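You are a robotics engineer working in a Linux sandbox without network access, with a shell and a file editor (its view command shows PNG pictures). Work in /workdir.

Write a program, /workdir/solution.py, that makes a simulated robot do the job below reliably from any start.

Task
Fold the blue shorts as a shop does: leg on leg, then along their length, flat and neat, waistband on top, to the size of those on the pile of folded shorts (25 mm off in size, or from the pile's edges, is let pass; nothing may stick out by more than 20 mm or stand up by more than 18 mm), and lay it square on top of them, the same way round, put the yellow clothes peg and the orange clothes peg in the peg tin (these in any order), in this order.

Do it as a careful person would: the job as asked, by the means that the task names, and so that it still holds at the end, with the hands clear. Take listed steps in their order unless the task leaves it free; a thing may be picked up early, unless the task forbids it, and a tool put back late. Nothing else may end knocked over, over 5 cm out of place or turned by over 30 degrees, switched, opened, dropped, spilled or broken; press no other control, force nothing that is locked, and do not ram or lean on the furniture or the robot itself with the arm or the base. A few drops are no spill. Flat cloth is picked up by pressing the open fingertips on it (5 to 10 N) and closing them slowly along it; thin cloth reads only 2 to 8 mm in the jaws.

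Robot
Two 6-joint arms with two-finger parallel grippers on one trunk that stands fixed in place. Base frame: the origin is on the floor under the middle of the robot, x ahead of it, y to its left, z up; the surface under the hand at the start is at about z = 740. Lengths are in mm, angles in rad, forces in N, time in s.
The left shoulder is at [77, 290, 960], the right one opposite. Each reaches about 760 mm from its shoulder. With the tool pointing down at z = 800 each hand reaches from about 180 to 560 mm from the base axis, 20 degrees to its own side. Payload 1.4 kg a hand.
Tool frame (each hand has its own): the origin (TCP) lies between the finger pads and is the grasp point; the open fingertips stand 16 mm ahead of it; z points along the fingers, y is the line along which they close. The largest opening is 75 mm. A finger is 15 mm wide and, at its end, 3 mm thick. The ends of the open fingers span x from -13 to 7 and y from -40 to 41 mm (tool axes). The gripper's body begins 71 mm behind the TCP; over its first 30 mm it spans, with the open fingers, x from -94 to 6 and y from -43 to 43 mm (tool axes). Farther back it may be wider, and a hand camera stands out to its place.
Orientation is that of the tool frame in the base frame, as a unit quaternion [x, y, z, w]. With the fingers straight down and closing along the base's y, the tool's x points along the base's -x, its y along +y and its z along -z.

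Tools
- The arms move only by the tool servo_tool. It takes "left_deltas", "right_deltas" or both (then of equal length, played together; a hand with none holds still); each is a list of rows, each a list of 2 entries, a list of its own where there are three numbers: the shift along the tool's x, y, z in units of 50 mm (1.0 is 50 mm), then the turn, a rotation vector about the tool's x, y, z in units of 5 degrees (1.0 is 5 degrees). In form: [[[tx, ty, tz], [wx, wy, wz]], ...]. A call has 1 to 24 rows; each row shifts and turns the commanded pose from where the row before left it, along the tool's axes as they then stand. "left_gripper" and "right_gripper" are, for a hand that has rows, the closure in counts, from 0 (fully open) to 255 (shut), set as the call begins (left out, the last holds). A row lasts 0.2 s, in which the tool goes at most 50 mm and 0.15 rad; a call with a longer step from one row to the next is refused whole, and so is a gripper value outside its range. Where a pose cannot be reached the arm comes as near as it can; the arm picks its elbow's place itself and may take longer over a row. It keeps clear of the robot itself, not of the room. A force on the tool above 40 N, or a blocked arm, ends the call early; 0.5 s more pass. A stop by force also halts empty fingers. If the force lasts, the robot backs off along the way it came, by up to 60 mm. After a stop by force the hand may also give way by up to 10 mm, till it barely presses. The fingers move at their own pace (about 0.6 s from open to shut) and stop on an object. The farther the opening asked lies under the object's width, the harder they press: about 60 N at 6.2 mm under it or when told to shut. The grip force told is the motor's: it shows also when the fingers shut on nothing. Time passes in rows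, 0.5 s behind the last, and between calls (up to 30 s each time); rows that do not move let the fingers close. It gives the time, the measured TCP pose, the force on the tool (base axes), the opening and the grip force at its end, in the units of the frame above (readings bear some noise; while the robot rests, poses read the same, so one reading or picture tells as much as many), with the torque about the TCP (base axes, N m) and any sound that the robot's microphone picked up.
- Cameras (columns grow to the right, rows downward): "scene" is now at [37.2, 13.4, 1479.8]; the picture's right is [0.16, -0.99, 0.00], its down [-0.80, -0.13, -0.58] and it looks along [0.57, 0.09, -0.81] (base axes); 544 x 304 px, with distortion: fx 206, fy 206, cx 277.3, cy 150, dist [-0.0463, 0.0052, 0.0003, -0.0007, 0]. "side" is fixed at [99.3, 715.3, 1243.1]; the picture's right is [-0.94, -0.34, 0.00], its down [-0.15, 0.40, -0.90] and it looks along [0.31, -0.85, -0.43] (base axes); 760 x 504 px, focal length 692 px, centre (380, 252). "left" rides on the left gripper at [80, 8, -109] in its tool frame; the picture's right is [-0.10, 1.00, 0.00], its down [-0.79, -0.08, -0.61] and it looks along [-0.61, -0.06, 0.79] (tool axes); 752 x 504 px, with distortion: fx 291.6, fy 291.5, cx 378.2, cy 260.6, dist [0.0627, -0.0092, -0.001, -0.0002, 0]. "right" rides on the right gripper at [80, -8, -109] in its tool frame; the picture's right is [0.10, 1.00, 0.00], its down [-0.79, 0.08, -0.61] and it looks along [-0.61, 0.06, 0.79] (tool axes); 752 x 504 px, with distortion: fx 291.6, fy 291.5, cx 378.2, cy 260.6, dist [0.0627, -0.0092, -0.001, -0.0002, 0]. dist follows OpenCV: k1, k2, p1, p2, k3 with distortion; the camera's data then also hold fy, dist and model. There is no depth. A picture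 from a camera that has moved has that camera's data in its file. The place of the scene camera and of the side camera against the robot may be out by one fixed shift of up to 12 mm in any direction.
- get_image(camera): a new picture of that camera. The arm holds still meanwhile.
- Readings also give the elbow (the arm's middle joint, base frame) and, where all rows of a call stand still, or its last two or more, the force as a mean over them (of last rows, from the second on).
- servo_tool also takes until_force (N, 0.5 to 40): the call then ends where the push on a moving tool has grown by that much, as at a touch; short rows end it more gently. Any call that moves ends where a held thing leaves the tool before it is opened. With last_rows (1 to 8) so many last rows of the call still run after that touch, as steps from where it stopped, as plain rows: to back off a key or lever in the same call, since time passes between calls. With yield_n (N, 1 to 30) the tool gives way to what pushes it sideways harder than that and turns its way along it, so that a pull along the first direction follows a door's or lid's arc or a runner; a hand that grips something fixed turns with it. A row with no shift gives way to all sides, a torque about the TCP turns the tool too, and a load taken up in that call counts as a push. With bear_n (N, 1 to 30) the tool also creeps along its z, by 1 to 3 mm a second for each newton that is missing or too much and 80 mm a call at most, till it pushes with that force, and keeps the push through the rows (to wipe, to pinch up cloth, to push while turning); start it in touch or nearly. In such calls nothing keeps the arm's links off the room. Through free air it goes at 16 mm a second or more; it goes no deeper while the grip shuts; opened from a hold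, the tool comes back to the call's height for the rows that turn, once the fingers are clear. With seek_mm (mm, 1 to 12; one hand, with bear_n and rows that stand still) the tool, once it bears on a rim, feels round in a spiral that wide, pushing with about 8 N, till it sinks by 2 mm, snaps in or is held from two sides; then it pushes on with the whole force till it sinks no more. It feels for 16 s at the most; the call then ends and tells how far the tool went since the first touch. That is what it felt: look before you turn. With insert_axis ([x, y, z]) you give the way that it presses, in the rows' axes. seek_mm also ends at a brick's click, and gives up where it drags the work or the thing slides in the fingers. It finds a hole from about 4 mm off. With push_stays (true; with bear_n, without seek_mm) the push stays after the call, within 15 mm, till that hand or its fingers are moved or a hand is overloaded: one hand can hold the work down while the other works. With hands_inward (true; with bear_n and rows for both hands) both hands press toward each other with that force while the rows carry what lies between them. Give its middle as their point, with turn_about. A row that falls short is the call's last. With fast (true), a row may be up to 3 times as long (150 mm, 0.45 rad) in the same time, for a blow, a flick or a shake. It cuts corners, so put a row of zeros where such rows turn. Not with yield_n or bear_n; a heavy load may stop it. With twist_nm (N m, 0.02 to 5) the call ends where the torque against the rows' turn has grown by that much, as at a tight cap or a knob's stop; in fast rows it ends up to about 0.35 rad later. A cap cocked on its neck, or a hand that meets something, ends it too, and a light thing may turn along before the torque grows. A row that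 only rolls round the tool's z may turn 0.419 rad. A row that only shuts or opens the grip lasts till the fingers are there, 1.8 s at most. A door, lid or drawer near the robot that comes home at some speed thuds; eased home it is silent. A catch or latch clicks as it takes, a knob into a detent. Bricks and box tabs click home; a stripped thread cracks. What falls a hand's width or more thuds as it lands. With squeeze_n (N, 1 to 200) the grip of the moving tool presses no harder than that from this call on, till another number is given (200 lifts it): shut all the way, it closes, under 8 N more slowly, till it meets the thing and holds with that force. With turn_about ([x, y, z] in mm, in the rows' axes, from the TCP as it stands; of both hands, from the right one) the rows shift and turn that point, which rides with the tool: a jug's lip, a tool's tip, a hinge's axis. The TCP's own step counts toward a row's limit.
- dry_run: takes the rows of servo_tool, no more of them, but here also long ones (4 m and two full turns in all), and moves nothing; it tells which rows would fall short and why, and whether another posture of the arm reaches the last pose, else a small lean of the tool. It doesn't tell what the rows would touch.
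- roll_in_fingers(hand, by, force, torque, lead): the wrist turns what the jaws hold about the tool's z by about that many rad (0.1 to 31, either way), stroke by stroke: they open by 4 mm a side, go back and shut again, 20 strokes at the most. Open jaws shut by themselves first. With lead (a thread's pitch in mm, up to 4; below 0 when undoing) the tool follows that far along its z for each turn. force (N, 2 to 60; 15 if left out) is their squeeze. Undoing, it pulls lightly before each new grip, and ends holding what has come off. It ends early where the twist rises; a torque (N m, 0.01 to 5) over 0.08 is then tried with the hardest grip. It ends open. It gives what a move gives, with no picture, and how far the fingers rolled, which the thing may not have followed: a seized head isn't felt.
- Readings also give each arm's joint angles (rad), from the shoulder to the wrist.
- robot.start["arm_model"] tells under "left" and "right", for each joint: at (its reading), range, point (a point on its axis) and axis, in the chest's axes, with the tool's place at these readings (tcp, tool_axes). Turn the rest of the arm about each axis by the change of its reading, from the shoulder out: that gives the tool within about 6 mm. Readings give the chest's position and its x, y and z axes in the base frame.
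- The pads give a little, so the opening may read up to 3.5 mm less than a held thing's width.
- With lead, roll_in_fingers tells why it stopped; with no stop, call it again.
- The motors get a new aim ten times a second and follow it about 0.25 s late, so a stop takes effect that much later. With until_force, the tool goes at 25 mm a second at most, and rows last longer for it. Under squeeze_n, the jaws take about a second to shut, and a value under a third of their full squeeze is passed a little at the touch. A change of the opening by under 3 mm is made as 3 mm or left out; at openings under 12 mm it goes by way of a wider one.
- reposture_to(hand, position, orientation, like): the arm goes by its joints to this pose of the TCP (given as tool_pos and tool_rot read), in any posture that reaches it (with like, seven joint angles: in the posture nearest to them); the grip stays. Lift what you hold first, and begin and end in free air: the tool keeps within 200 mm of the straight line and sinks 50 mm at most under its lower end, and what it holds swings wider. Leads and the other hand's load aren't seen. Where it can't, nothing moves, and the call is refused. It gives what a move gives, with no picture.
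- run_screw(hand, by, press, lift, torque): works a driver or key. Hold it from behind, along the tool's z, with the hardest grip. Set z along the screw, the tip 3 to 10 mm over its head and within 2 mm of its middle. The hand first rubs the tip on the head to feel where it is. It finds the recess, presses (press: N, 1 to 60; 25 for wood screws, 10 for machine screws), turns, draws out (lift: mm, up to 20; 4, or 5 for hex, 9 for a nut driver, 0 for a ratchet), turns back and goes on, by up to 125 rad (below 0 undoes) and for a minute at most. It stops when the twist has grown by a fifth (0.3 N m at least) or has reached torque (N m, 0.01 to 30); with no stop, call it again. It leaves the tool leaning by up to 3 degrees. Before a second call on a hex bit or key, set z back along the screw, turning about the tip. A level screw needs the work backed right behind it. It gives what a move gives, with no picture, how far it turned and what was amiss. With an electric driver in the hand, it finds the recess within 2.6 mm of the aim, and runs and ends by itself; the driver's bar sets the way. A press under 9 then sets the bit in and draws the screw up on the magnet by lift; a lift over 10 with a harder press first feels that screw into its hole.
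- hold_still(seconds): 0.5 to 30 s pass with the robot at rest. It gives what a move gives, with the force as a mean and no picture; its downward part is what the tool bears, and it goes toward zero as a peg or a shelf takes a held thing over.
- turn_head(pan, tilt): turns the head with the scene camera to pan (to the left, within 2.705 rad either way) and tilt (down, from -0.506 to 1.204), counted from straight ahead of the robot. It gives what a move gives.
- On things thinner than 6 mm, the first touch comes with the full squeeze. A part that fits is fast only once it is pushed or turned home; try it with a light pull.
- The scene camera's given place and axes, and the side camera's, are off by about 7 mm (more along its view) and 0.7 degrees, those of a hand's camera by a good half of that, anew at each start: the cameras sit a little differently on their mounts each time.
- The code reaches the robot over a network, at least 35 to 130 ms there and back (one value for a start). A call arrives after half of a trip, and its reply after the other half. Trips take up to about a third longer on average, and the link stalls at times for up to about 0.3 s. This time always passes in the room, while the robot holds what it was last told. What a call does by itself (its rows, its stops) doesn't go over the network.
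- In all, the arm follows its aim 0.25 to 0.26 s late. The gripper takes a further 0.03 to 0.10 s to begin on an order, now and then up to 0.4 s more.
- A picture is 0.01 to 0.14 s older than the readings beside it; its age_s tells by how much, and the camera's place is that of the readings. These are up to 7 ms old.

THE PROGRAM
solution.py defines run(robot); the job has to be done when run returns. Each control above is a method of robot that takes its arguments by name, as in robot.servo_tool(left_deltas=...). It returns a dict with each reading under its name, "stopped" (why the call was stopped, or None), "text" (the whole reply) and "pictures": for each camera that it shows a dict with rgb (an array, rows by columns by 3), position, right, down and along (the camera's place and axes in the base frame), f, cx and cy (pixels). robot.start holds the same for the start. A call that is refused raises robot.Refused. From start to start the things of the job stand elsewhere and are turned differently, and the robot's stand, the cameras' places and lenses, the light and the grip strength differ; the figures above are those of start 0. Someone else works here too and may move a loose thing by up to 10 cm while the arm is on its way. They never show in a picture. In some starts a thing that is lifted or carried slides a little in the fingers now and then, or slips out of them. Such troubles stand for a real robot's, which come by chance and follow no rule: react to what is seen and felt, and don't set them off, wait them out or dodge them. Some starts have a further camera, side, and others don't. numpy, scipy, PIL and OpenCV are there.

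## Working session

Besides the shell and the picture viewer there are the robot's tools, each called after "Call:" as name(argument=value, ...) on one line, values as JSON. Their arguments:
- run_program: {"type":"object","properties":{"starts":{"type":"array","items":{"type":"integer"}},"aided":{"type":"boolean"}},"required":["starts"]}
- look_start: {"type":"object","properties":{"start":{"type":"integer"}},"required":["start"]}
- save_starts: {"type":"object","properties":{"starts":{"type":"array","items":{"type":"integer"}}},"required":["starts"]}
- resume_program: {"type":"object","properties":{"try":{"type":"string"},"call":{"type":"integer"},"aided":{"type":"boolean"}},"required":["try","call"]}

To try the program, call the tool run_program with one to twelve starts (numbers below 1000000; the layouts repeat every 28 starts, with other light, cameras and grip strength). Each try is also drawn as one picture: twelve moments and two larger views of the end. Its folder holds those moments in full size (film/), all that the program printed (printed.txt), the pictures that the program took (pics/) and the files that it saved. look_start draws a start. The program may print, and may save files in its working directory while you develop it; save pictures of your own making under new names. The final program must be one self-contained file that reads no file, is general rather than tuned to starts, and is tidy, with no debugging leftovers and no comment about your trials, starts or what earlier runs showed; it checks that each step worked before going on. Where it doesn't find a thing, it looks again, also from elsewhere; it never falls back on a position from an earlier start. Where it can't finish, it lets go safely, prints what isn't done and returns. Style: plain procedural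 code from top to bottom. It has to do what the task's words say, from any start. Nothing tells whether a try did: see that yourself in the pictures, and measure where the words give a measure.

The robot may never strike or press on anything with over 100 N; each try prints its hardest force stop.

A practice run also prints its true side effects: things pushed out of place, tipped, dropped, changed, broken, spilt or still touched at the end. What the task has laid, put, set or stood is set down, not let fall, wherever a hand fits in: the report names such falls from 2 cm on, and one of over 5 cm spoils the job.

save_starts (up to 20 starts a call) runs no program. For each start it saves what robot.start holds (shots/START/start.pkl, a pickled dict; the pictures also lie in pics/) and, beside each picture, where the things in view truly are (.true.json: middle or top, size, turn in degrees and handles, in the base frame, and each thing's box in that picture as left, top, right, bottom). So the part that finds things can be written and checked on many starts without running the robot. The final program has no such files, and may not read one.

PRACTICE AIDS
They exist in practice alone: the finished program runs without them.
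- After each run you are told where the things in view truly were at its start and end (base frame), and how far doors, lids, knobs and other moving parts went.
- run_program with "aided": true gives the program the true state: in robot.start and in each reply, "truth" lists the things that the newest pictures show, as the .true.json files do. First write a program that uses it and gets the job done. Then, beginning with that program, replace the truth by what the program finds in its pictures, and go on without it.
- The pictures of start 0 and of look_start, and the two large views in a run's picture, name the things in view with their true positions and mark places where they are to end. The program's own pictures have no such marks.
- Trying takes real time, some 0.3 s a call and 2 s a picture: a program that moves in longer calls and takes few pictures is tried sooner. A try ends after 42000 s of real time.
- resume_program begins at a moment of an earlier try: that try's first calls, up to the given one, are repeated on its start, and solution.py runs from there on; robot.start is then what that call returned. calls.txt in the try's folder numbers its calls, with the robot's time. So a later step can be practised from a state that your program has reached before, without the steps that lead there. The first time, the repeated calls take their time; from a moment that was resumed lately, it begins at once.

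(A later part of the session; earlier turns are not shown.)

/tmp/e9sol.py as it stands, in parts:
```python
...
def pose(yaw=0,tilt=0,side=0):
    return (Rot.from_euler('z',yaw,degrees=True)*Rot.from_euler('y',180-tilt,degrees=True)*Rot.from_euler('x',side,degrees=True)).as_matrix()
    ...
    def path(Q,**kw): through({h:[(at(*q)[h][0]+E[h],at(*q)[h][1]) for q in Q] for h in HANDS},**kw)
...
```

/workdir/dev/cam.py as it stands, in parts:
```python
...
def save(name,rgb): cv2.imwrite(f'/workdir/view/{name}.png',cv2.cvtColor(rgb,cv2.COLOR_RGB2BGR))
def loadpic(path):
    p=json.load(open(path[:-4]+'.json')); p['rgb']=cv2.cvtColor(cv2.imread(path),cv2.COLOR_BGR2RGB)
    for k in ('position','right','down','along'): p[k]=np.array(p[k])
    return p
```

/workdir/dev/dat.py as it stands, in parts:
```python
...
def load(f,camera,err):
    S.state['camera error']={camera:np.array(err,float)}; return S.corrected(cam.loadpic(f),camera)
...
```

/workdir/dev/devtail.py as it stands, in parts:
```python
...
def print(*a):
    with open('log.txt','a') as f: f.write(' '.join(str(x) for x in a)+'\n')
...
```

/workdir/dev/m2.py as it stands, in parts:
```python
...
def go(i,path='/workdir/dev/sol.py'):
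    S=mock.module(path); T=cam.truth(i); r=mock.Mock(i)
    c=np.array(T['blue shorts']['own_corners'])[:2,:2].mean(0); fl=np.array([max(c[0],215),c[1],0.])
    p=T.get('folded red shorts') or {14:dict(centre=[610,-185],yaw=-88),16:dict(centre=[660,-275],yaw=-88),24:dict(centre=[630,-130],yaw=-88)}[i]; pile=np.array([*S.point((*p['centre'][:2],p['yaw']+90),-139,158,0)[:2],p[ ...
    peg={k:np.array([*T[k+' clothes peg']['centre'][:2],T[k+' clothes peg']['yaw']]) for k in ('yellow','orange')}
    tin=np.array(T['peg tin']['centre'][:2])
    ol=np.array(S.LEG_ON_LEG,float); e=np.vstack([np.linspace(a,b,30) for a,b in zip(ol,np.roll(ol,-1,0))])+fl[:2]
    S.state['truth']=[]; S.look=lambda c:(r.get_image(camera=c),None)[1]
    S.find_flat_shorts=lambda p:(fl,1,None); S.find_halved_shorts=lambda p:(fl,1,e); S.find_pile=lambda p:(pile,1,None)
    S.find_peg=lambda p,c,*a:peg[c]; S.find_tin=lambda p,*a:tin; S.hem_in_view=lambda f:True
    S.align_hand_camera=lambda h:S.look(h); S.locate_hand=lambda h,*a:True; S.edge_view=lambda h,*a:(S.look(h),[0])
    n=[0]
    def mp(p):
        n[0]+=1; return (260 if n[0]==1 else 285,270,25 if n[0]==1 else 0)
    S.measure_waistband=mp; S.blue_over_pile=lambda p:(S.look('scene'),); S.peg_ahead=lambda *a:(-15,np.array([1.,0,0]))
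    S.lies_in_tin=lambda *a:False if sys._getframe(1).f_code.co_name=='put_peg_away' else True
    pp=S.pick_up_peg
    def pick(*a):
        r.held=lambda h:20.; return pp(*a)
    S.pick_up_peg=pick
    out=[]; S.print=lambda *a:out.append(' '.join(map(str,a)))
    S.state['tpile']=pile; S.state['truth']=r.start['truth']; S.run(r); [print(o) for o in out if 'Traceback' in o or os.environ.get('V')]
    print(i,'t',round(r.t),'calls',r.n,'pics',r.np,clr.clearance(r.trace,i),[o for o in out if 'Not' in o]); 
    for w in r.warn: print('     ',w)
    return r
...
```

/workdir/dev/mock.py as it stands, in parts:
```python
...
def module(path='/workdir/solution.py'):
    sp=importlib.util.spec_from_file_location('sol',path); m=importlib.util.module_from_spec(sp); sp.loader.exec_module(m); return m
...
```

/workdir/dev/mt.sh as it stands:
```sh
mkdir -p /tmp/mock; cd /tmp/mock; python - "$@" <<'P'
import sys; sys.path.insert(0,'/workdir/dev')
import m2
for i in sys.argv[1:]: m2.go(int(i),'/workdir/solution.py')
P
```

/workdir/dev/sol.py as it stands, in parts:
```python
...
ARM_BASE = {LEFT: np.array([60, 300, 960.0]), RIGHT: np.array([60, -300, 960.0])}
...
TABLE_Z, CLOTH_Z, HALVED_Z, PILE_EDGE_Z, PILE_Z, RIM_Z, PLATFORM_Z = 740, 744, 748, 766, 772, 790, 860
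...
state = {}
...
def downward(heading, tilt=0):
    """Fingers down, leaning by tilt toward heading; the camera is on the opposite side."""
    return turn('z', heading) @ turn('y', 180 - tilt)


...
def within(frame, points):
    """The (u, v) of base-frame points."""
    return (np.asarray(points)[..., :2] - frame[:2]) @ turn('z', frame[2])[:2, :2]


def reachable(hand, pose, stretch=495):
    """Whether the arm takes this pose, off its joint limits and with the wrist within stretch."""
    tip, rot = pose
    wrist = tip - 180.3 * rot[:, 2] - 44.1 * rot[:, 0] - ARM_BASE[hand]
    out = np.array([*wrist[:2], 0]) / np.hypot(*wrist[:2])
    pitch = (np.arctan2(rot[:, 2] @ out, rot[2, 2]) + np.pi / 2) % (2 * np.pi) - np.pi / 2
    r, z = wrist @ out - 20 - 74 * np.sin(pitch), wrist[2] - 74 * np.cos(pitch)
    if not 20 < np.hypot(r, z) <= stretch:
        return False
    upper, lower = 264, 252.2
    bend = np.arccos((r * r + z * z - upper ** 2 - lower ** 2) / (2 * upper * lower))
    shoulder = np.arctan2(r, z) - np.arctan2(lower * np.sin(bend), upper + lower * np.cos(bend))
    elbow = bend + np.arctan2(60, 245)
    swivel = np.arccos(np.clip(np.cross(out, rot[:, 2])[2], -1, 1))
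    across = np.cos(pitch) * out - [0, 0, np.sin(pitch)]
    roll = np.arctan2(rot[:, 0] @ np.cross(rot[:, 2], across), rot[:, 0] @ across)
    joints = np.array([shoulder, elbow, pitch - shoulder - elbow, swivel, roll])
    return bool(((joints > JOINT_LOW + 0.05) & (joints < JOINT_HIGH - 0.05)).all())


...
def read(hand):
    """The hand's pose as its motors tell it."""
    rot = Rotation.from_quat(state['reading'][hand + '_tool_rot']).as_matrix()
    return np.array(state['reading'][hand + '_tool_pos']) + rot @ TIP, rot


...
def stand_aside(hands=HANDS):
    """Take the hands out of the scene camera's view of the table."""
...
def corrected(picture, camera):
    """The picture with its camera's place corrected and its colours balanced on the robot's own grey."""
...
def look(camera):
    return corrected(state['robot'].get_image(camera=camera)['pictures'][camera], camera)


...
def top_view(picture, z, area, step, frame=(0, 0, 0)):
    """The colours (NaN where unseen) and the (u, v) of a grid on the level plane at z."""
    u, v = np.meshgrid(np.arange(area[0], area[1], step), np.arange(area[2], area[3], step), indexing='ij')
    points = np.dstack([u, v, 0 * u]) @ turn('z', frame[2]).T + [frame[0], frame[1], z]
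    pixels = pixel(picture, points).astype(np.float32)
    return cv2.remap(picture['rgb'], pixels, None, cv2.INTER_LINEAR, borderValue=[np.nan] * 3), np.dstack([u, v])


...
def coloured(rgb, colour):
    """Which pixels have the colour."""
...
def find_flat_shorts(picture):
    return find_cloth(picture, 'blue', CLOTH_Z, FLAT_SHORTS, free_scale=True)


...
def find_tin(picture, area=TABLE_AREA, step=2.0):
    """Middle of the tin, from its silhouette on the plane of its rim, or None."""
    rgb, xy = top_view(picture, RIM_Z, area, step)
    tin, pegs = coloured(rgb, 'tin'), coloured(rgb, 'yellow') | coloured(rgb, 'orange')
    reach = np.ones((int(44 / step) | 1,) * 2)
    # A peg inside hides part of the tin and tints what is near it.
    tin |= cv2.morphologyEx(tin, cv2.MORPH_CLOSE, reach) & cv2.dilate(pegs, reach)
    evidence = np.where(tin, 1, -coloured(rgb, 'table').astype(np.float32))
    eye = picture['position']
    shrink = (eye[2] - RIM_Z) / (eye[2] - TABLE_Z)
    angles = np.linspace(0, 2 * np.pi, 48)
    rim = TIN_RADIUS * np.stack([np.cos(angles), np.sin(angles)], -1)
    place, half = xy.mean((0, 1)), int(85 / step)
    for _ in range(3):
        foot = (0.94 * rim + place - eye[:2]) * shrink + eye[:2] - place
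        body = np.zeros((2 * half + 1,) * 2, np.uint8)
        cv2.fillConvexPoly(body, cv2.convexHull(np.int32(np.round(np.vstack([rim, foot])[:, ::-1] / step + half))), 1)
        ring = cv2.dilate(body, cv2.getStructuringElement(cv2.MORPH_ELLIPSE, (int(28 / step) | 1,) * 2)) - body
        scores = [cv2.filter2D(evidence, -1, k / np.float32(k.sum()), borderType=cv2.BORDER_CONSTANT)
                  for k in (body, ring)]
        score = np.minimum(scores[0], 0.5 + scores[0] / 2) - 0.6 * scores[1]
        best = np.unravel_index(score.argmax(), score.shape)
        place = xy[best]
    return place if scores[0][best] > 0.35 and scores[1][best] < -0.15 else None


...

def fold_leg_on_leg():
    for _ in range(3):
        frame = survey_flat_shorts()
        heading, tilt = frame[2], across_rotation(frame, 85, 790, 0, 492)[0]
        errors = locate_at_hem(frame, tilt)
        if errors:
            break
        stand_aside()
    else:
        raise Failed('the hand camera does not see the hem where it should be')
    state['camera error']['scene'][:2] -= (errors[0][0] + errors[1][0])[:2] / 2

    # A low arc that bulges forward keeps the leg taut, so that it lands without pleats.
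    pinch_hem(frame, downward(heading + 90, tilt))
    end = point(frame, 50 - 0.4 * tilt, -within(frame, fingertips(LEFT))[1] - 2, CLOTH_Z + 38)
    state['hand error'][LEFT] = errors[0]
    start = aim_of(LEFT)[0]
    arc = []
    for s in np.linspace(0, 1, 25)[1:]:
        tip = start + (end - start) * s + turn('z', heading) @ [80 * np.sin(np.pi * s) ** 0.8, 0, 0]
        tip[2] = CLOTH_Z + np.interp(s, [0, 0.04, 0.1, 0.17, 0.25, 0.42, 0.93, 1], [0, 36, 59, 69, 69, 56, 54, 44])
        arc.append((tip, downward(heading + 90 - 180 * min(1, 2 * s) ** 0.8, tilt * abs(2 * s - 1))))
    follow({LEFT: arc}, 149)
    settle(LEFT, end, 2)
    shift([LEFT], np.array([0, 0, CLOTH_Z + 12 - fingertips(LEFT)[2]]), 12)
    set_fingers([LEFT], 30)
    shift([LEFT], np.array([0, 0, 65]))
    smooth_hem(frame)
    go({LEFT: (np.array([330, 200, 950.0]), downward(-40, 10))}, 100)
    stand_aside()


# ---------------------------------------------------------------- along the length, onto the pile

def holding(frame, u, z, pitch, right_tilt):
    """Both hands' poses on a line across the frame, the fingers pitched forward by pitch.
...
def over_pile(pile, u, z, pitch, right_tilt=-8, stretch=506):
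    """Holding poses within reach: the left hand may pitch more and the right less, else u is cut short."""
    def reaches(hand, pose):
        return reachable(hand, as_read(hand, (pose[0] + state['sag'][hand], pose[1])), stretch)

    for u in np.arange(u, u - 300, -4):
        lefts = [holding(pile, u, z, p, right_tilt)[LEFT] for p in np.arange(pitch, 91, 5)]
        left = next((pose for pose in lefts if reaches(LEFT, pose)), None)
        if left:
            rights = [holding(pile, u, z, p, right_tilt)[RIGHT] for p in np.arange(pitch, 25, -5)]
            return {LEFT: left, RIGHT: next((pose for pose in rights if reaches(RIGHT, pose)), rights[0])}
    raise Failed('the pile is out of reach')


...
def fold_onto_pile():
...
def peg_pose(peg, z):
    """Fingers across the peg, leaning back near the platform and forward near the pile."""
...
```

View /workdir/view/h061.png

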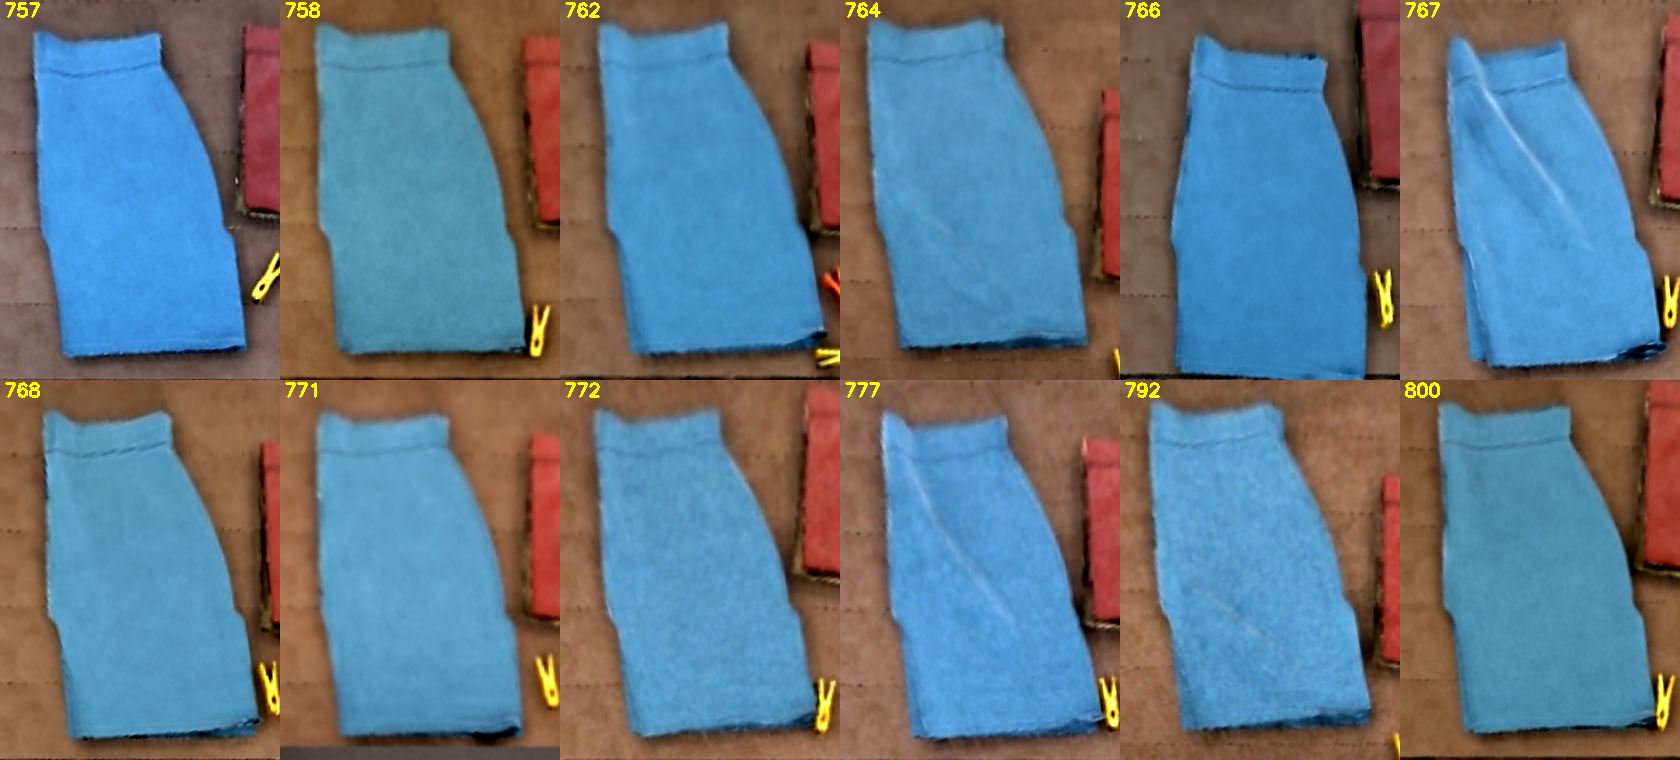

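```bash
cd /workdir/dev; sed -i 's/end = point(frame, 50 - 0.4 \* tilt, /end = point(frame, 50, /' sol.py; ls ../runs/061_start764/film ../runs/061_start764/pics/*scene.png | tr '\n' ' '; sed -n '/^hang/,/^release/p' ../runs/061_start792/log.txt | grep -E "^sag|^rel"; sed -n '/^hang/,/^release/p' ../runs/059_start708/log.txt | grep -E "^sag|^rel"
python - <<'E'
import cv2,cam,numpy as np,glob
ims=[]
for r in ('061_start764','061_start792'):
    fs=sorted(glob.glob(f'/workdir/runs/{r}/pics/*scene.png')); f=fs[-5]; print(f)
    p=cam.loadpic(f); ims.append(cv2.resize(p['rgb'][40:304,250:544],None,fx=2.8,fy=2.8,interpolation=cv2.INTER_CUBIC))
cam.save('l8',np.hstack(ims))
E
```

```text
../runs/061_start764/pics/000_scene.png ../runs/061_start764/pics/003_scene.png ../runs/061_start764/pics/004_scene.png ../runs/061_start764/pics/005_scene.png ../runs/061_start764/pics/017_scene.png ../runs/061_start764/pics/018_scene.png ../runs/061_start764/pics/070_scene.png ../runs/061_start764/pics/071_scene.png ../runs/061_start764/pics/096_scene.png ../runs/061_start764/pics/104_scene.png ../runs/061_start764/pics/112_scene.png ../runs/061_start764/pics/121_scene.png ../runs/061_start764/pics/129_scene.png ../runs/061_start764/pics/131_scene.png  ../runs/061_start764/film: 00_0s.png 01_4s.png 02_19s.png 03_32s.png 04_54s.png 05_73s.png 06_76s.png 07_96s.png 08_108s.png 09_118s.png 10_136s.png 11_139s.png sag t=106 | l [ 480 -148 1105] d=[ -8  -3 -28] Fz=-2 w=6.6 | r [ 482 -361 1123] d=[  1   7 -10] Fz=2 w=6.6
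sag t=112 | l [ 424 -151  848] d=[ 5 -6 -8] Fz=-4 w=6.6 | r [ 415 -360  843] d=[13  8  5] Fz=-3 w=6.3
sag t=113 | l [ 370 -147  809] d=[ 3 -5 -1] Fz=-2 w=6.6 | r [ 366 -356  804] d=[14  8  7] Fz=1 w=5.9
sag t=114 | l [ 360 -152  801] d=[  4 -10  17] Fz=2 w=6.6 | r [ 353 -364  791] d=[20  1 15] Fz=-2 w=6.3
sag t=115 | l [ 359 -150  800] d=[  4 -14  22] Fz=2 w=6.6 | r [ 353 -361  791] d=[26 -2 18] Fz=1 w=6.3
release t=118 | l [ 358 -143  791] d=[  3 -11  18] Fz=2 w=19.8 | r [ 331 -356  778] d=[11 -1  7] Fz=2 w=22.4
sag t=112 | l [ 479 -152 1102] d=[ -9  -2 -31] Fz=-3 w=7.5 | r [ 483 -365 1123] d=[  1   7 -10] Fz=2 w=7.7
sag t=117 | l [ 422 -157  848] d=[  2  -7 -10] Fz=-4 w=7.1 | r [ 416 -363  841] d=[12 10  4] Fz=-4 w=7.5
sag t=119 | l [ 372 -152  809] d=[ 0 -5 -2] Fz=-1 w=7.1 | r [ 371 -360  806] d=[17 11  8] Fz=-0 w=7.5
sag t=120 | l [ 368 -156  799] d=[ 2 -6 14] Fz=2 w=7.1 | r [ 367 -366  800] d=[30  6 25] Fz=0 w=7.7
sag t=121 | l [ 367 -156  799] d=[  3 -10  19] Fz=3 w=7.1 | r [ 363 -365  800] d=[40  3 30] Fz=7 w=7.7
release t=123 | l [ 366 -151  793] d=[ 3 -8 18] Fz=2 w=22.3 | r [ 349 -367  793] d=[36 -2 29] Fz=7 w=21.4
/workdir/runs/061_start764/pics/104_scene.png
/workdir/runs/061_start792/pics/103_scene.png
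```

View /workdir/view/l8.png

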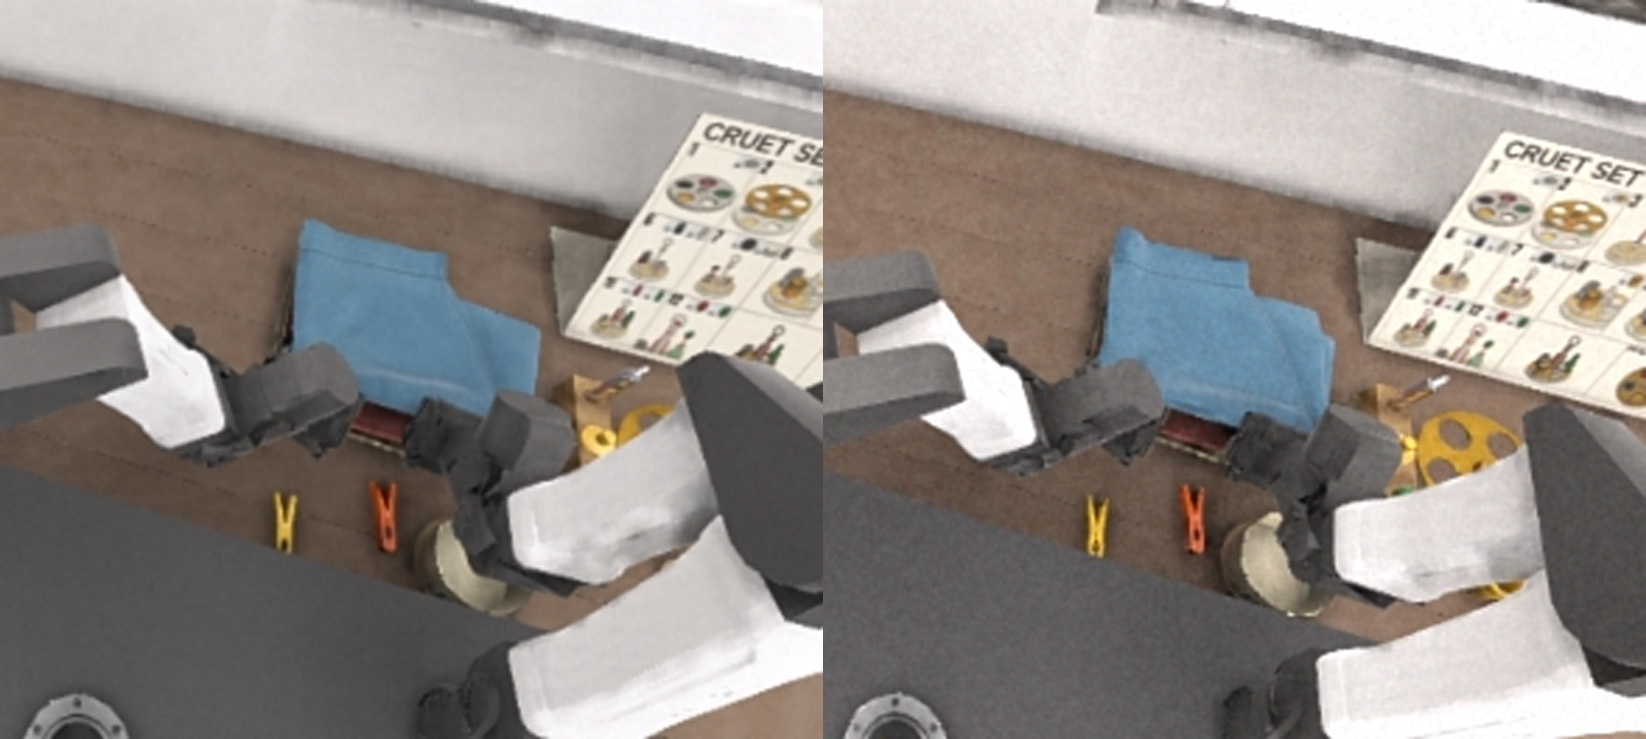

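```bash
cd /workdir/dev; cat > elb.py <<'E'
import numpy as np,sol as S,re,glob
def joints(hand,pose):
    tip,rot=pose
    wrist = tip - 180.3 * rot[:, 2] - 44.1 * rot[:, 0] - S.ARM_BASE[hand]
    out = np.array([*wrist[:2], 0]) / np.hypot(*wrist[:2])
    pitch = (np.arctan2(rot[:, 2] @ out, rot[2, 2]) + np.pi / 2) % (2 * np.pi) - np.pi / 2
    r, z = wrist @ out - 20 - 74 * np.sin(pitch), wrist[2] - 74 * np.cos(pitch)
    upper, lower = 264, 252.2
    bend = np.arccos((r * r + z * z - upper ** 2 - lower ** 2) / (2 * upper * lower))
    shoulder = np.arctan2(r, z) - np.arctan2(lower * np.sin(bend), upper + lower * np.cos(bend))
    elbow = bend + np.arctan2(60, 245)
    return np.round([r,z,np.hypot(r,z)]),np.round([shoulder,elbow,pitch-shoulder-elbow],2)
if __name__=='__main__':
    S.state.update({'grips':{'left':-20,'right':-243},'sag':{h:np.zeros(3) for h in S.HANDS},'hand error':{h:(np.zeros(3),np.eye(3)) for h in S.HANDS}})
    for px in (346,370,390):
      pile=np.array([px,-119,-1.4])
      for u,z in ((28,802),(8,783),(-17,783)):
        print(px,u,*[(p,*joints('right',S.holding(pile,u,z,p,5)['right'])[1][:2].tolist(),int(joints('right',S.holding(pile,u,z,p,5)['right'])[0][2]),int(S.reachable('right',S.holding(pile,u,z,p,5)['right']))) for p in (50,45,38,33,28,20)])
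E
python elb.py; grep -h "locate right red" ../runs/061_start764/log.txt ../runs/061_start792/log.txt ../runs/059_start708/log.txt; cat ../runs/061_start764/pics/112_scene.json | head -c 600; python - <<'E'
import pickle;s=pickle.load(open('/workdir/shots/8/start.pkl','rb'))
for j in s['arm_model']['right']['joints'] if 'joints' in s['arm_model']['right'] else s['arm_model']['right'].items(): print(j)
E
```

```text
346 28 (50, 0.21, 3.01, 97, 0) (45, 0.09, 2.94, 115, 1) (38, 0.03, 2.82, 143, 1) (33, 0.02, 2.73, 165, 1) (28, 0.04, 2.64, 187, 1) (20, 0.1, 2.49, 222, 1)
346 8 (50, 0.42, 3.08, 77, 0) (45, 0.23, 3.03, 92, 0) (38, 0.09, 2.92, 119, 1) (33, 0.06, 2.84, 140, 1) (28, 0.06, 2.75, 161, 1) (20, 0.11, 2.6, 197, 1)
346 -17 (50, 0.49, 3.18, 53, 0) (45, 0.19, 3.12, 68, 0) (38, 0.01, 3.01, 95, 0) (33, -0.03, 2.93, 116, 1) (28, -0.03, 2.84, 138, 1) (20, 0.02, 2.7, 174, 1)
370 28 (50, 0.25, 2.91, 120, 1) (45, 0.16, 2.84, 138, 1) (38, 0.11, 2.73, 165, 1) (33, 0.1, 2.64, 187, 1) (28, 0.12, 2.55, 209, 1) (20, 0.18, 2.4, 244, 1)
370 8 (50, 0.4, 2.99, 101, 1) (45, 0.26, 2.93, 116, 1) (38, 0.16, 2.83, 142, 1) (33, 0.14, 2.74, 162, 1) (28, 0.14, 2.65, 184, 1) (20, 0.18, 2.5, 219, 1)
370 -17 (50, 0.42, 3.09, 76, 0) (45, 0.22, 3.03, 91, 0) (38, 0.09, 2.92, 118, 1) (33, 0.06, 2.84, 139, 1) (28, 0.06, 2.75, 160, 1) (20, 0.1, 2.6, 196, 1)
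390 28 (50, 0.29, 2.83, 140, 1) (45, 0.21, 2.77, 157, 1) (38, 0.17, 2.65, 184, 1) (33, 0.17, 2.56, 206, 1) (28, 0.19, 2.47, 227, 1) (20, 0.24, 2.31, 263, 1)
390 8 (50, 0.41, 2.91, 120, 1) (45, 0.3, 2.85, 135, 1) (38, 0.21, 2.75, 161, 1) (33, 0.2, 2.66, 181, 1) (28, 0.2, 2.57, 203, 1) (20, 0.24, 2.42, 238, 1)
390 -17 (50, 0.4, 3.01, 96, 0) (45, 0.25, 2.95, 111, 1) (38, 0.15, 2.85, 137, 1) (33, 0.12, 2.76, 157, 1) (28, 0.12, 2.67, 179, 1) (20, 0.17, 2.53, 215, 1)
  locate right red True [-6.  2.  6.] [ 1.1  1.1 -1.2] [113]
  locate right red True [-5.  1. 14.] [-0.9  1.2 -2. ] [113, 62]
  locate right red True [-8.  8.  7.] [-0.5  1.1 -0. ] [117]
  locate right red True [-8. 12.  6.] [-0.2  2.2 -1.2] [117, 58]
  locate right red True [-5.  8.  8.] [1.3 1.6 0.1] [115]
  locate right red True [-3. 10. 17.] [-0.7  2.3 -1.5] [115, 61]
{"position": [26.9, 22.7, 1471.7], "right": [0.2959, -0.9552, 0.0001], "down": [-0.8293, -0.257, -0.4961], "along": [0.4739, 0.1468, -0.8682], "f": 222.1, "cx": 277.3, "cy": 150.0, "fy": 222.0, "dist": [-0.0463, 0.0052, 0.0003, -0.0007, 0], "model": "radial", "age_s": 0.097}('at', [0.16633, 0.0857, 0.0, 1.85651, 1.19904, 1.55823, 0.16109])
('range', [[-2.58309, 3.01942], [-1.53589, 2.05949], [0.0, 0.0], [0.03491, 3.05433], [-1.53589, 1.53589], [0.03491, 3.10669], [-2.05949, 2.05949]])
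('point', [[60.0, -300.0, -40.9], [79.7, -296.7, 0.0], [79.7, -296.7, 0.0], [102.0, -292.9, 263.0], [348.6, -251.5, 230.0], [387.6, -245.0, 156.0], [348.6, -251.1, 120.7]])
('axis', [[0.0, 0.0, 1.0], [-0.1655, 0.9862, 0.0], [0.0, 0.0, 0.0], [-0.1655, 0.9862, 0.0], [-0.1655, 0.9862, 0.0], [-0.9862, -0.1655, -0.0003], [-0.0018, 0.0124, -0.9999]])
('slides', [False, False, False, False, False, False, False])
('tcp', [304.3, -249.7, -10.2])
('tool_axes', [[-1.0, -0.0052, 0.0018], [-0.0051, 0.9999, 0.0124], [-0.0018, 0.0124, -0.9999]])
```

```bash
cd /workdir/dev; cp sol.py /tmp/solA.py; python - <<'E'
s=open('sol.py').read()
def rep(a,b):
    global s
    assert s.count(a)==1,a
    s=s.replace(a,b)
rep("if not 20 < np.hypot(r, z) <= stretch:","if not 150 < np.hypot(r, z) <= stretch:")
rep('"""Whether the arm takes this pose, off its joint limits and with the wrist within stretch."""','"""Whether the arm takes this pose: off its joint limits, not folded shut, and with the wrist within stretch."""')
rep("np.arange(pitch, 25, -5)","np.arange(pitch, 15, -5)")
open('sol.py','w').write(s)
E
cat > cmp2.py <<'E'
import numpy as np,mock,elb,cam
A,B=mock.module('/tmp/solA.py'),mock.module('/workdir/dev/sol.py')
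for S in (A,B): S.state.update({'grips':{'left':-20,'right':-243},'sag':{'left':np.array([0,-3,28.]),'right':np.array([-8,-3,10.])},'hand error':{h:(np.zeros(3),np.eye(3)) for h in S.HANDS}})
def pitch(pose): return int(round(np.degrees(np.arctan2(pose[1][0,2],-pose[1][2,2]))))
for pile in ([346,-119,-1],[364,-117,-2],[370,-114,0],[385,-75,3],[400,-110,4],[436,-25,5]):
    pile=np.array(pile,float)
    for S in (A,B):
        far = S.within(pile, S.over_pile(pile, max(165, 545 - pile[0]), 962, 85)['left'][0])[0]
        P=[S.over_pile(pile, far + u, S.PILE_Z + h, np.interp(h, [70, 200, 300], [70, 85, 90]), 2) for u,h in S.SWING]
        P+=[S.over_pile(pile,75,827,55),S.over_pile(pile,28,802,50),S.over_pile(pile,8,783,38,5),S.over_pile(pile,20,890,50,0),S.over_pile(pile,20,830,50,0),S.over_pile(pile,40,900,70),S.over_pile(pile,40,1080,85)]
        print(pile[0],int(far),[pitch(p['right']) for p in P],[int(elb.joints('right',p['right'])[0][2]) for p in P])
E
python cmp2.py
```

```text
346.0 198 [90, 90, 90, 90, 90, 87, 74, 70, 54, 49, 39, 50, 45, 59, 84] [232, 171, 178, 172, 232, 213, 207, 180, 141, 107, 120, 133, 119, 116, 160]
346.0 198 [90, 90, 90, 90, 90, 87, 74, 70, 49, 34, 29, 45, 35, 49, 84] [232, 171, 178, 172, 232, 213, 207, 180, 157, 163, 163, 155, 162, 158, 160]
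364.0 181 [90, 90, 90, 90, 90, 87, 74, 70, 54, 49, 39, 50, 50, 64, 84] [229, 169, 179, 171, 230, 209, 203, 176, 156, 123, 133, 143, 111, 111, 166]
364.0 181 [90, 90, 90, 90, 90, 87, 74, 70, 49, 39, 29, 45, 40, 49, 84] [229, 169, 179, 171, 230, 209, 203, 176, 172, 158, 176, 165, 153, 170, 166]
370.0 175 [90, 90, 90, 90, 90, 87, 74, 70, 54, 49, 38, 50, 50, 69, 84] [234, 172, 177, 173, 234, 216, 210, 183, 168, 134, 146, 153, 124, 106, 171]
370.0 175 [90, 90, 90, 90, 90, 87, 74, 70, 54, 39, 33, 50, 40, 54, 84] [234, 172, 177, 173, 234, 216, 210, 183, 168, 169, 167, 153, 164, 159, 171]
385.0 164 [90, 90, 90, 90, 90, 87, 74, 70, 55, 50, 38, 50, 50, 69, 84] [244, 180, 174, 178, 245, 231, 226, 199, 197, 163, 170, 173, 149, 134, 187]
385.0 164 [90, 90, 90, 90, 90, 87, 74, 70, 55, 50, 38, 50, 45, 59, 84] [244, 180, 174, 178, 245, 231, 226, 199, 197, 163, 170, 173, 168, 165, 187]
400.0 165 [90, 90, 90, 90, 90, 87, 74, 70, 55, 50, 38, 50, 50, 69, 84] [258, 192, 171, 186, 259, 249, 244, 217, 210, 176, 192, 189, 167, 147, 196]
400.0 165 [90, 90, 90, 90, 90, 87, 74, 70, 55, 50, 38, 50, 50, 64, 84] [258, 192, 171, 186, 259, 249, 244, 217, 210, 176, 192, 189, 167, 160, 196]
436.0 165 [90, 90, 90, 90, 90, 87, 74, 70, 55, 50, 38, 50, 50, 69, 84] [293, 222, 175, 209, 294, 293, 290, 262, 264, 231, 232, 231, 213, 200, 235]
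436.0 165 [90, 90, 90, 90, 90, 87, 74, 70, 55, 50, 38, 50, 50, 69, 84] [293, 222, 175, 209, 294, 293, 290, 262, 264, 231, 232, 231, 213, 200, 235]
```

```bash
cd /workdir/dev; python - <<'E'
s=open('sol.py').read()
def rep(a,b):
    global s
    assert s.count(a)==1,a
    s=s.replace(a,b)
rep('''def fold_leg_on_leg():
    for _ in range(3):
''','''def fold_leg_on_leg():
    """Lay the left leg on the right one. False if it still lies where it was."""
    for _ in range(3):
''')
rep('''downward(-40, 10))}, 100)
    stand_aside()
''','''downward(-40, 10))}, 100)
    stand_aside()
    rgb, _ = top_view(look('scene'), CLOTH_Z, (20, 150, 80, 280), 4.0, frame)
    return coloured(rgb, 'blue').mean() < 0.5
''')
rep('''    fold_leg_on_leg()
    return fold_onto_pile()
''','''    for _ in range(3):
        if fold_leg_on_leg():
            return fold_onto_pile()
    return False
''')
open('sol.py','w').write(s)
E
python - <<'E'
import sys; sys.path.insert(0,'/workdir/dev')
import glob,numpy as np,cam,sol as S
# the new check on real pictures: before and after the first fold
for d in sorted(glob.glob('/workdir/runs/06[01]_start*')):
    fs=[f for f in sorted(glob.glob(d+'/pics/*.png')) if '/000_' not in f]
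    k=next(i for i,f in enumerate(fs) if 'left' in f); S.state['camera error']={'scene':np.zeros(3)}
    a=S.corrected(cam.loadpic(fs[k-1]),'scene'); fr=S.find_flat_shorts(a)[0]
    b=S.corrected(cam.loadpic(next(f for f in fs[k:] if 'scene' in f)),'scene')
    print(d[-3:],*['%.2f'%S.coloured(S.top_view(p,744,(20,150,80,280),4.0,fr)[0],'blue').mean() for p in (a,b)],end=' | ')
E
echo; sed -i "s/S.hem_in_view=lambda f:True/S.hem_in_view=lambda f:True; S.top_view=lambda *a:(np.full((4,4,3),100.),None)/" m2.py
cat sol.py devtail.py > ../solution.py; timeout 500 bash mt.sh 0 4 8 9 10 15 16 23 24 26 | cut -c1-200; awk 'length>120' sol.py
```

```text
729 1.00 0.00 | 731 1.00 0.00 | 732 1.00 0.00 | 733 1.00 0.00 | 734 1.00 0.00 | 735 1.00 0.00 | 739 1.00 0.00 | 740 1.00 0.00 | 741 1.00 0.00 | 744 1.00 0.00 | 745 1.00 0.00 | 746 1.00 0.00 | 757 1.00 0.00 | 758 1.00 0.00 | 762 1.00 0.00 | 764 1.00 0.00 | 766 1.00 0.00 | 767 1.00 0.00 | 768 1.00 0.00 | 771 1.00 0.00 | 772 1.00 0.00 | 777 1.00 0.00 | 792 1.00 0.00 | 800 1.00 0.00 | 
0 t 536 calls 503 pics 130 {'post': (110, 72, 'c'), 'stand': (66, 81, 'c')} ['Not done: the orange peg in the tin', 'Not done: the yellow peg in the tin']
4 t 542 calls 508 pics 130 {'post': (109, 72, 'c'), 'stand': (71, 81, 'c')} ['Not done: the orange peg in the tin', 'Not done: the yellow peg in the tin']
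8 t 547 calls 513 pics 130 {'post': (63, 72, 'c'), 'stand': (70, 72, 'c')} ['Not done: the orange peg in the tin', 'Not done: the yellow peg in the tin']
9 t 547 calls 503 pics 130 {'post': (50, 72, 'c'), 'stand': (74, 88, 'c')} ['Not done: the orange peg in the tin', 'Not done: the yellow peg in the tin']
10 t 535 calls 503 pics 130 {'post': (65, 72, 'c'), 'stand': (68, 88, 'c')} ['Not done: the yellow peg in the tin', 'Not done: the orange peg in the tin']
15 t 538 calls 503 pics 130 {'post': (102, 72, 'c'), 'stand': (71, 72, 'c')} ['Not done: the orange peg in the tin', 'Not done: the yellow peg in the tin']
16 t 540 calls 503 pics 130 {'post': (60, 72, 'c'), 'stand': (62, 88, 'c')} ['Not done: the orange peg in the tin', 'Not done: the yellow peg in the tin']
23 t 553 calls 503 pics 130 {'post': (80, 72, 'c'), 'stand': (61, 88, 'c')} ['Not done: the orange peg in the tin', 'Not done: the yellow peg in the tin']
24 t 545 calls 503 pics 130 {'post': (44, 72, 'c'), 'stand': (59, 291, 'b')} ['Not done: the orange peg in the tin', 'Not done: the yellow peg in the tin']
26 t 534 calls 503 pics 130 {'post': (109, 72, 'c'), 'stand': (72, 72, 'c')} ['Not done: the orange peg in the tin', 'Not done: the yellow peg in the tin']
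```

```bash
cd /workdir/dev; python - <<'E'
import numpy as np,mock,cam
A,B=mock.module('/tmp/solA.py'),mock.module('/workdir/dev/sol.py'); n=0
for x in range(150,500,10):
  for y in range(-380,40,20):
    for h in range(-90,90,15):
        a,b=A.peg_pose(np.array([x,y,h]),772),B.peg_pose(np.array([x,y,h]),772)
        if not np.allclose(a[1],b[1]): n+=1; last=(x,y,h); (n<4) and print(last)
print(n, n and last)
E
cp sol.py sol_062.py; cp sol.py ../solution.py
```

```text
0 0
```

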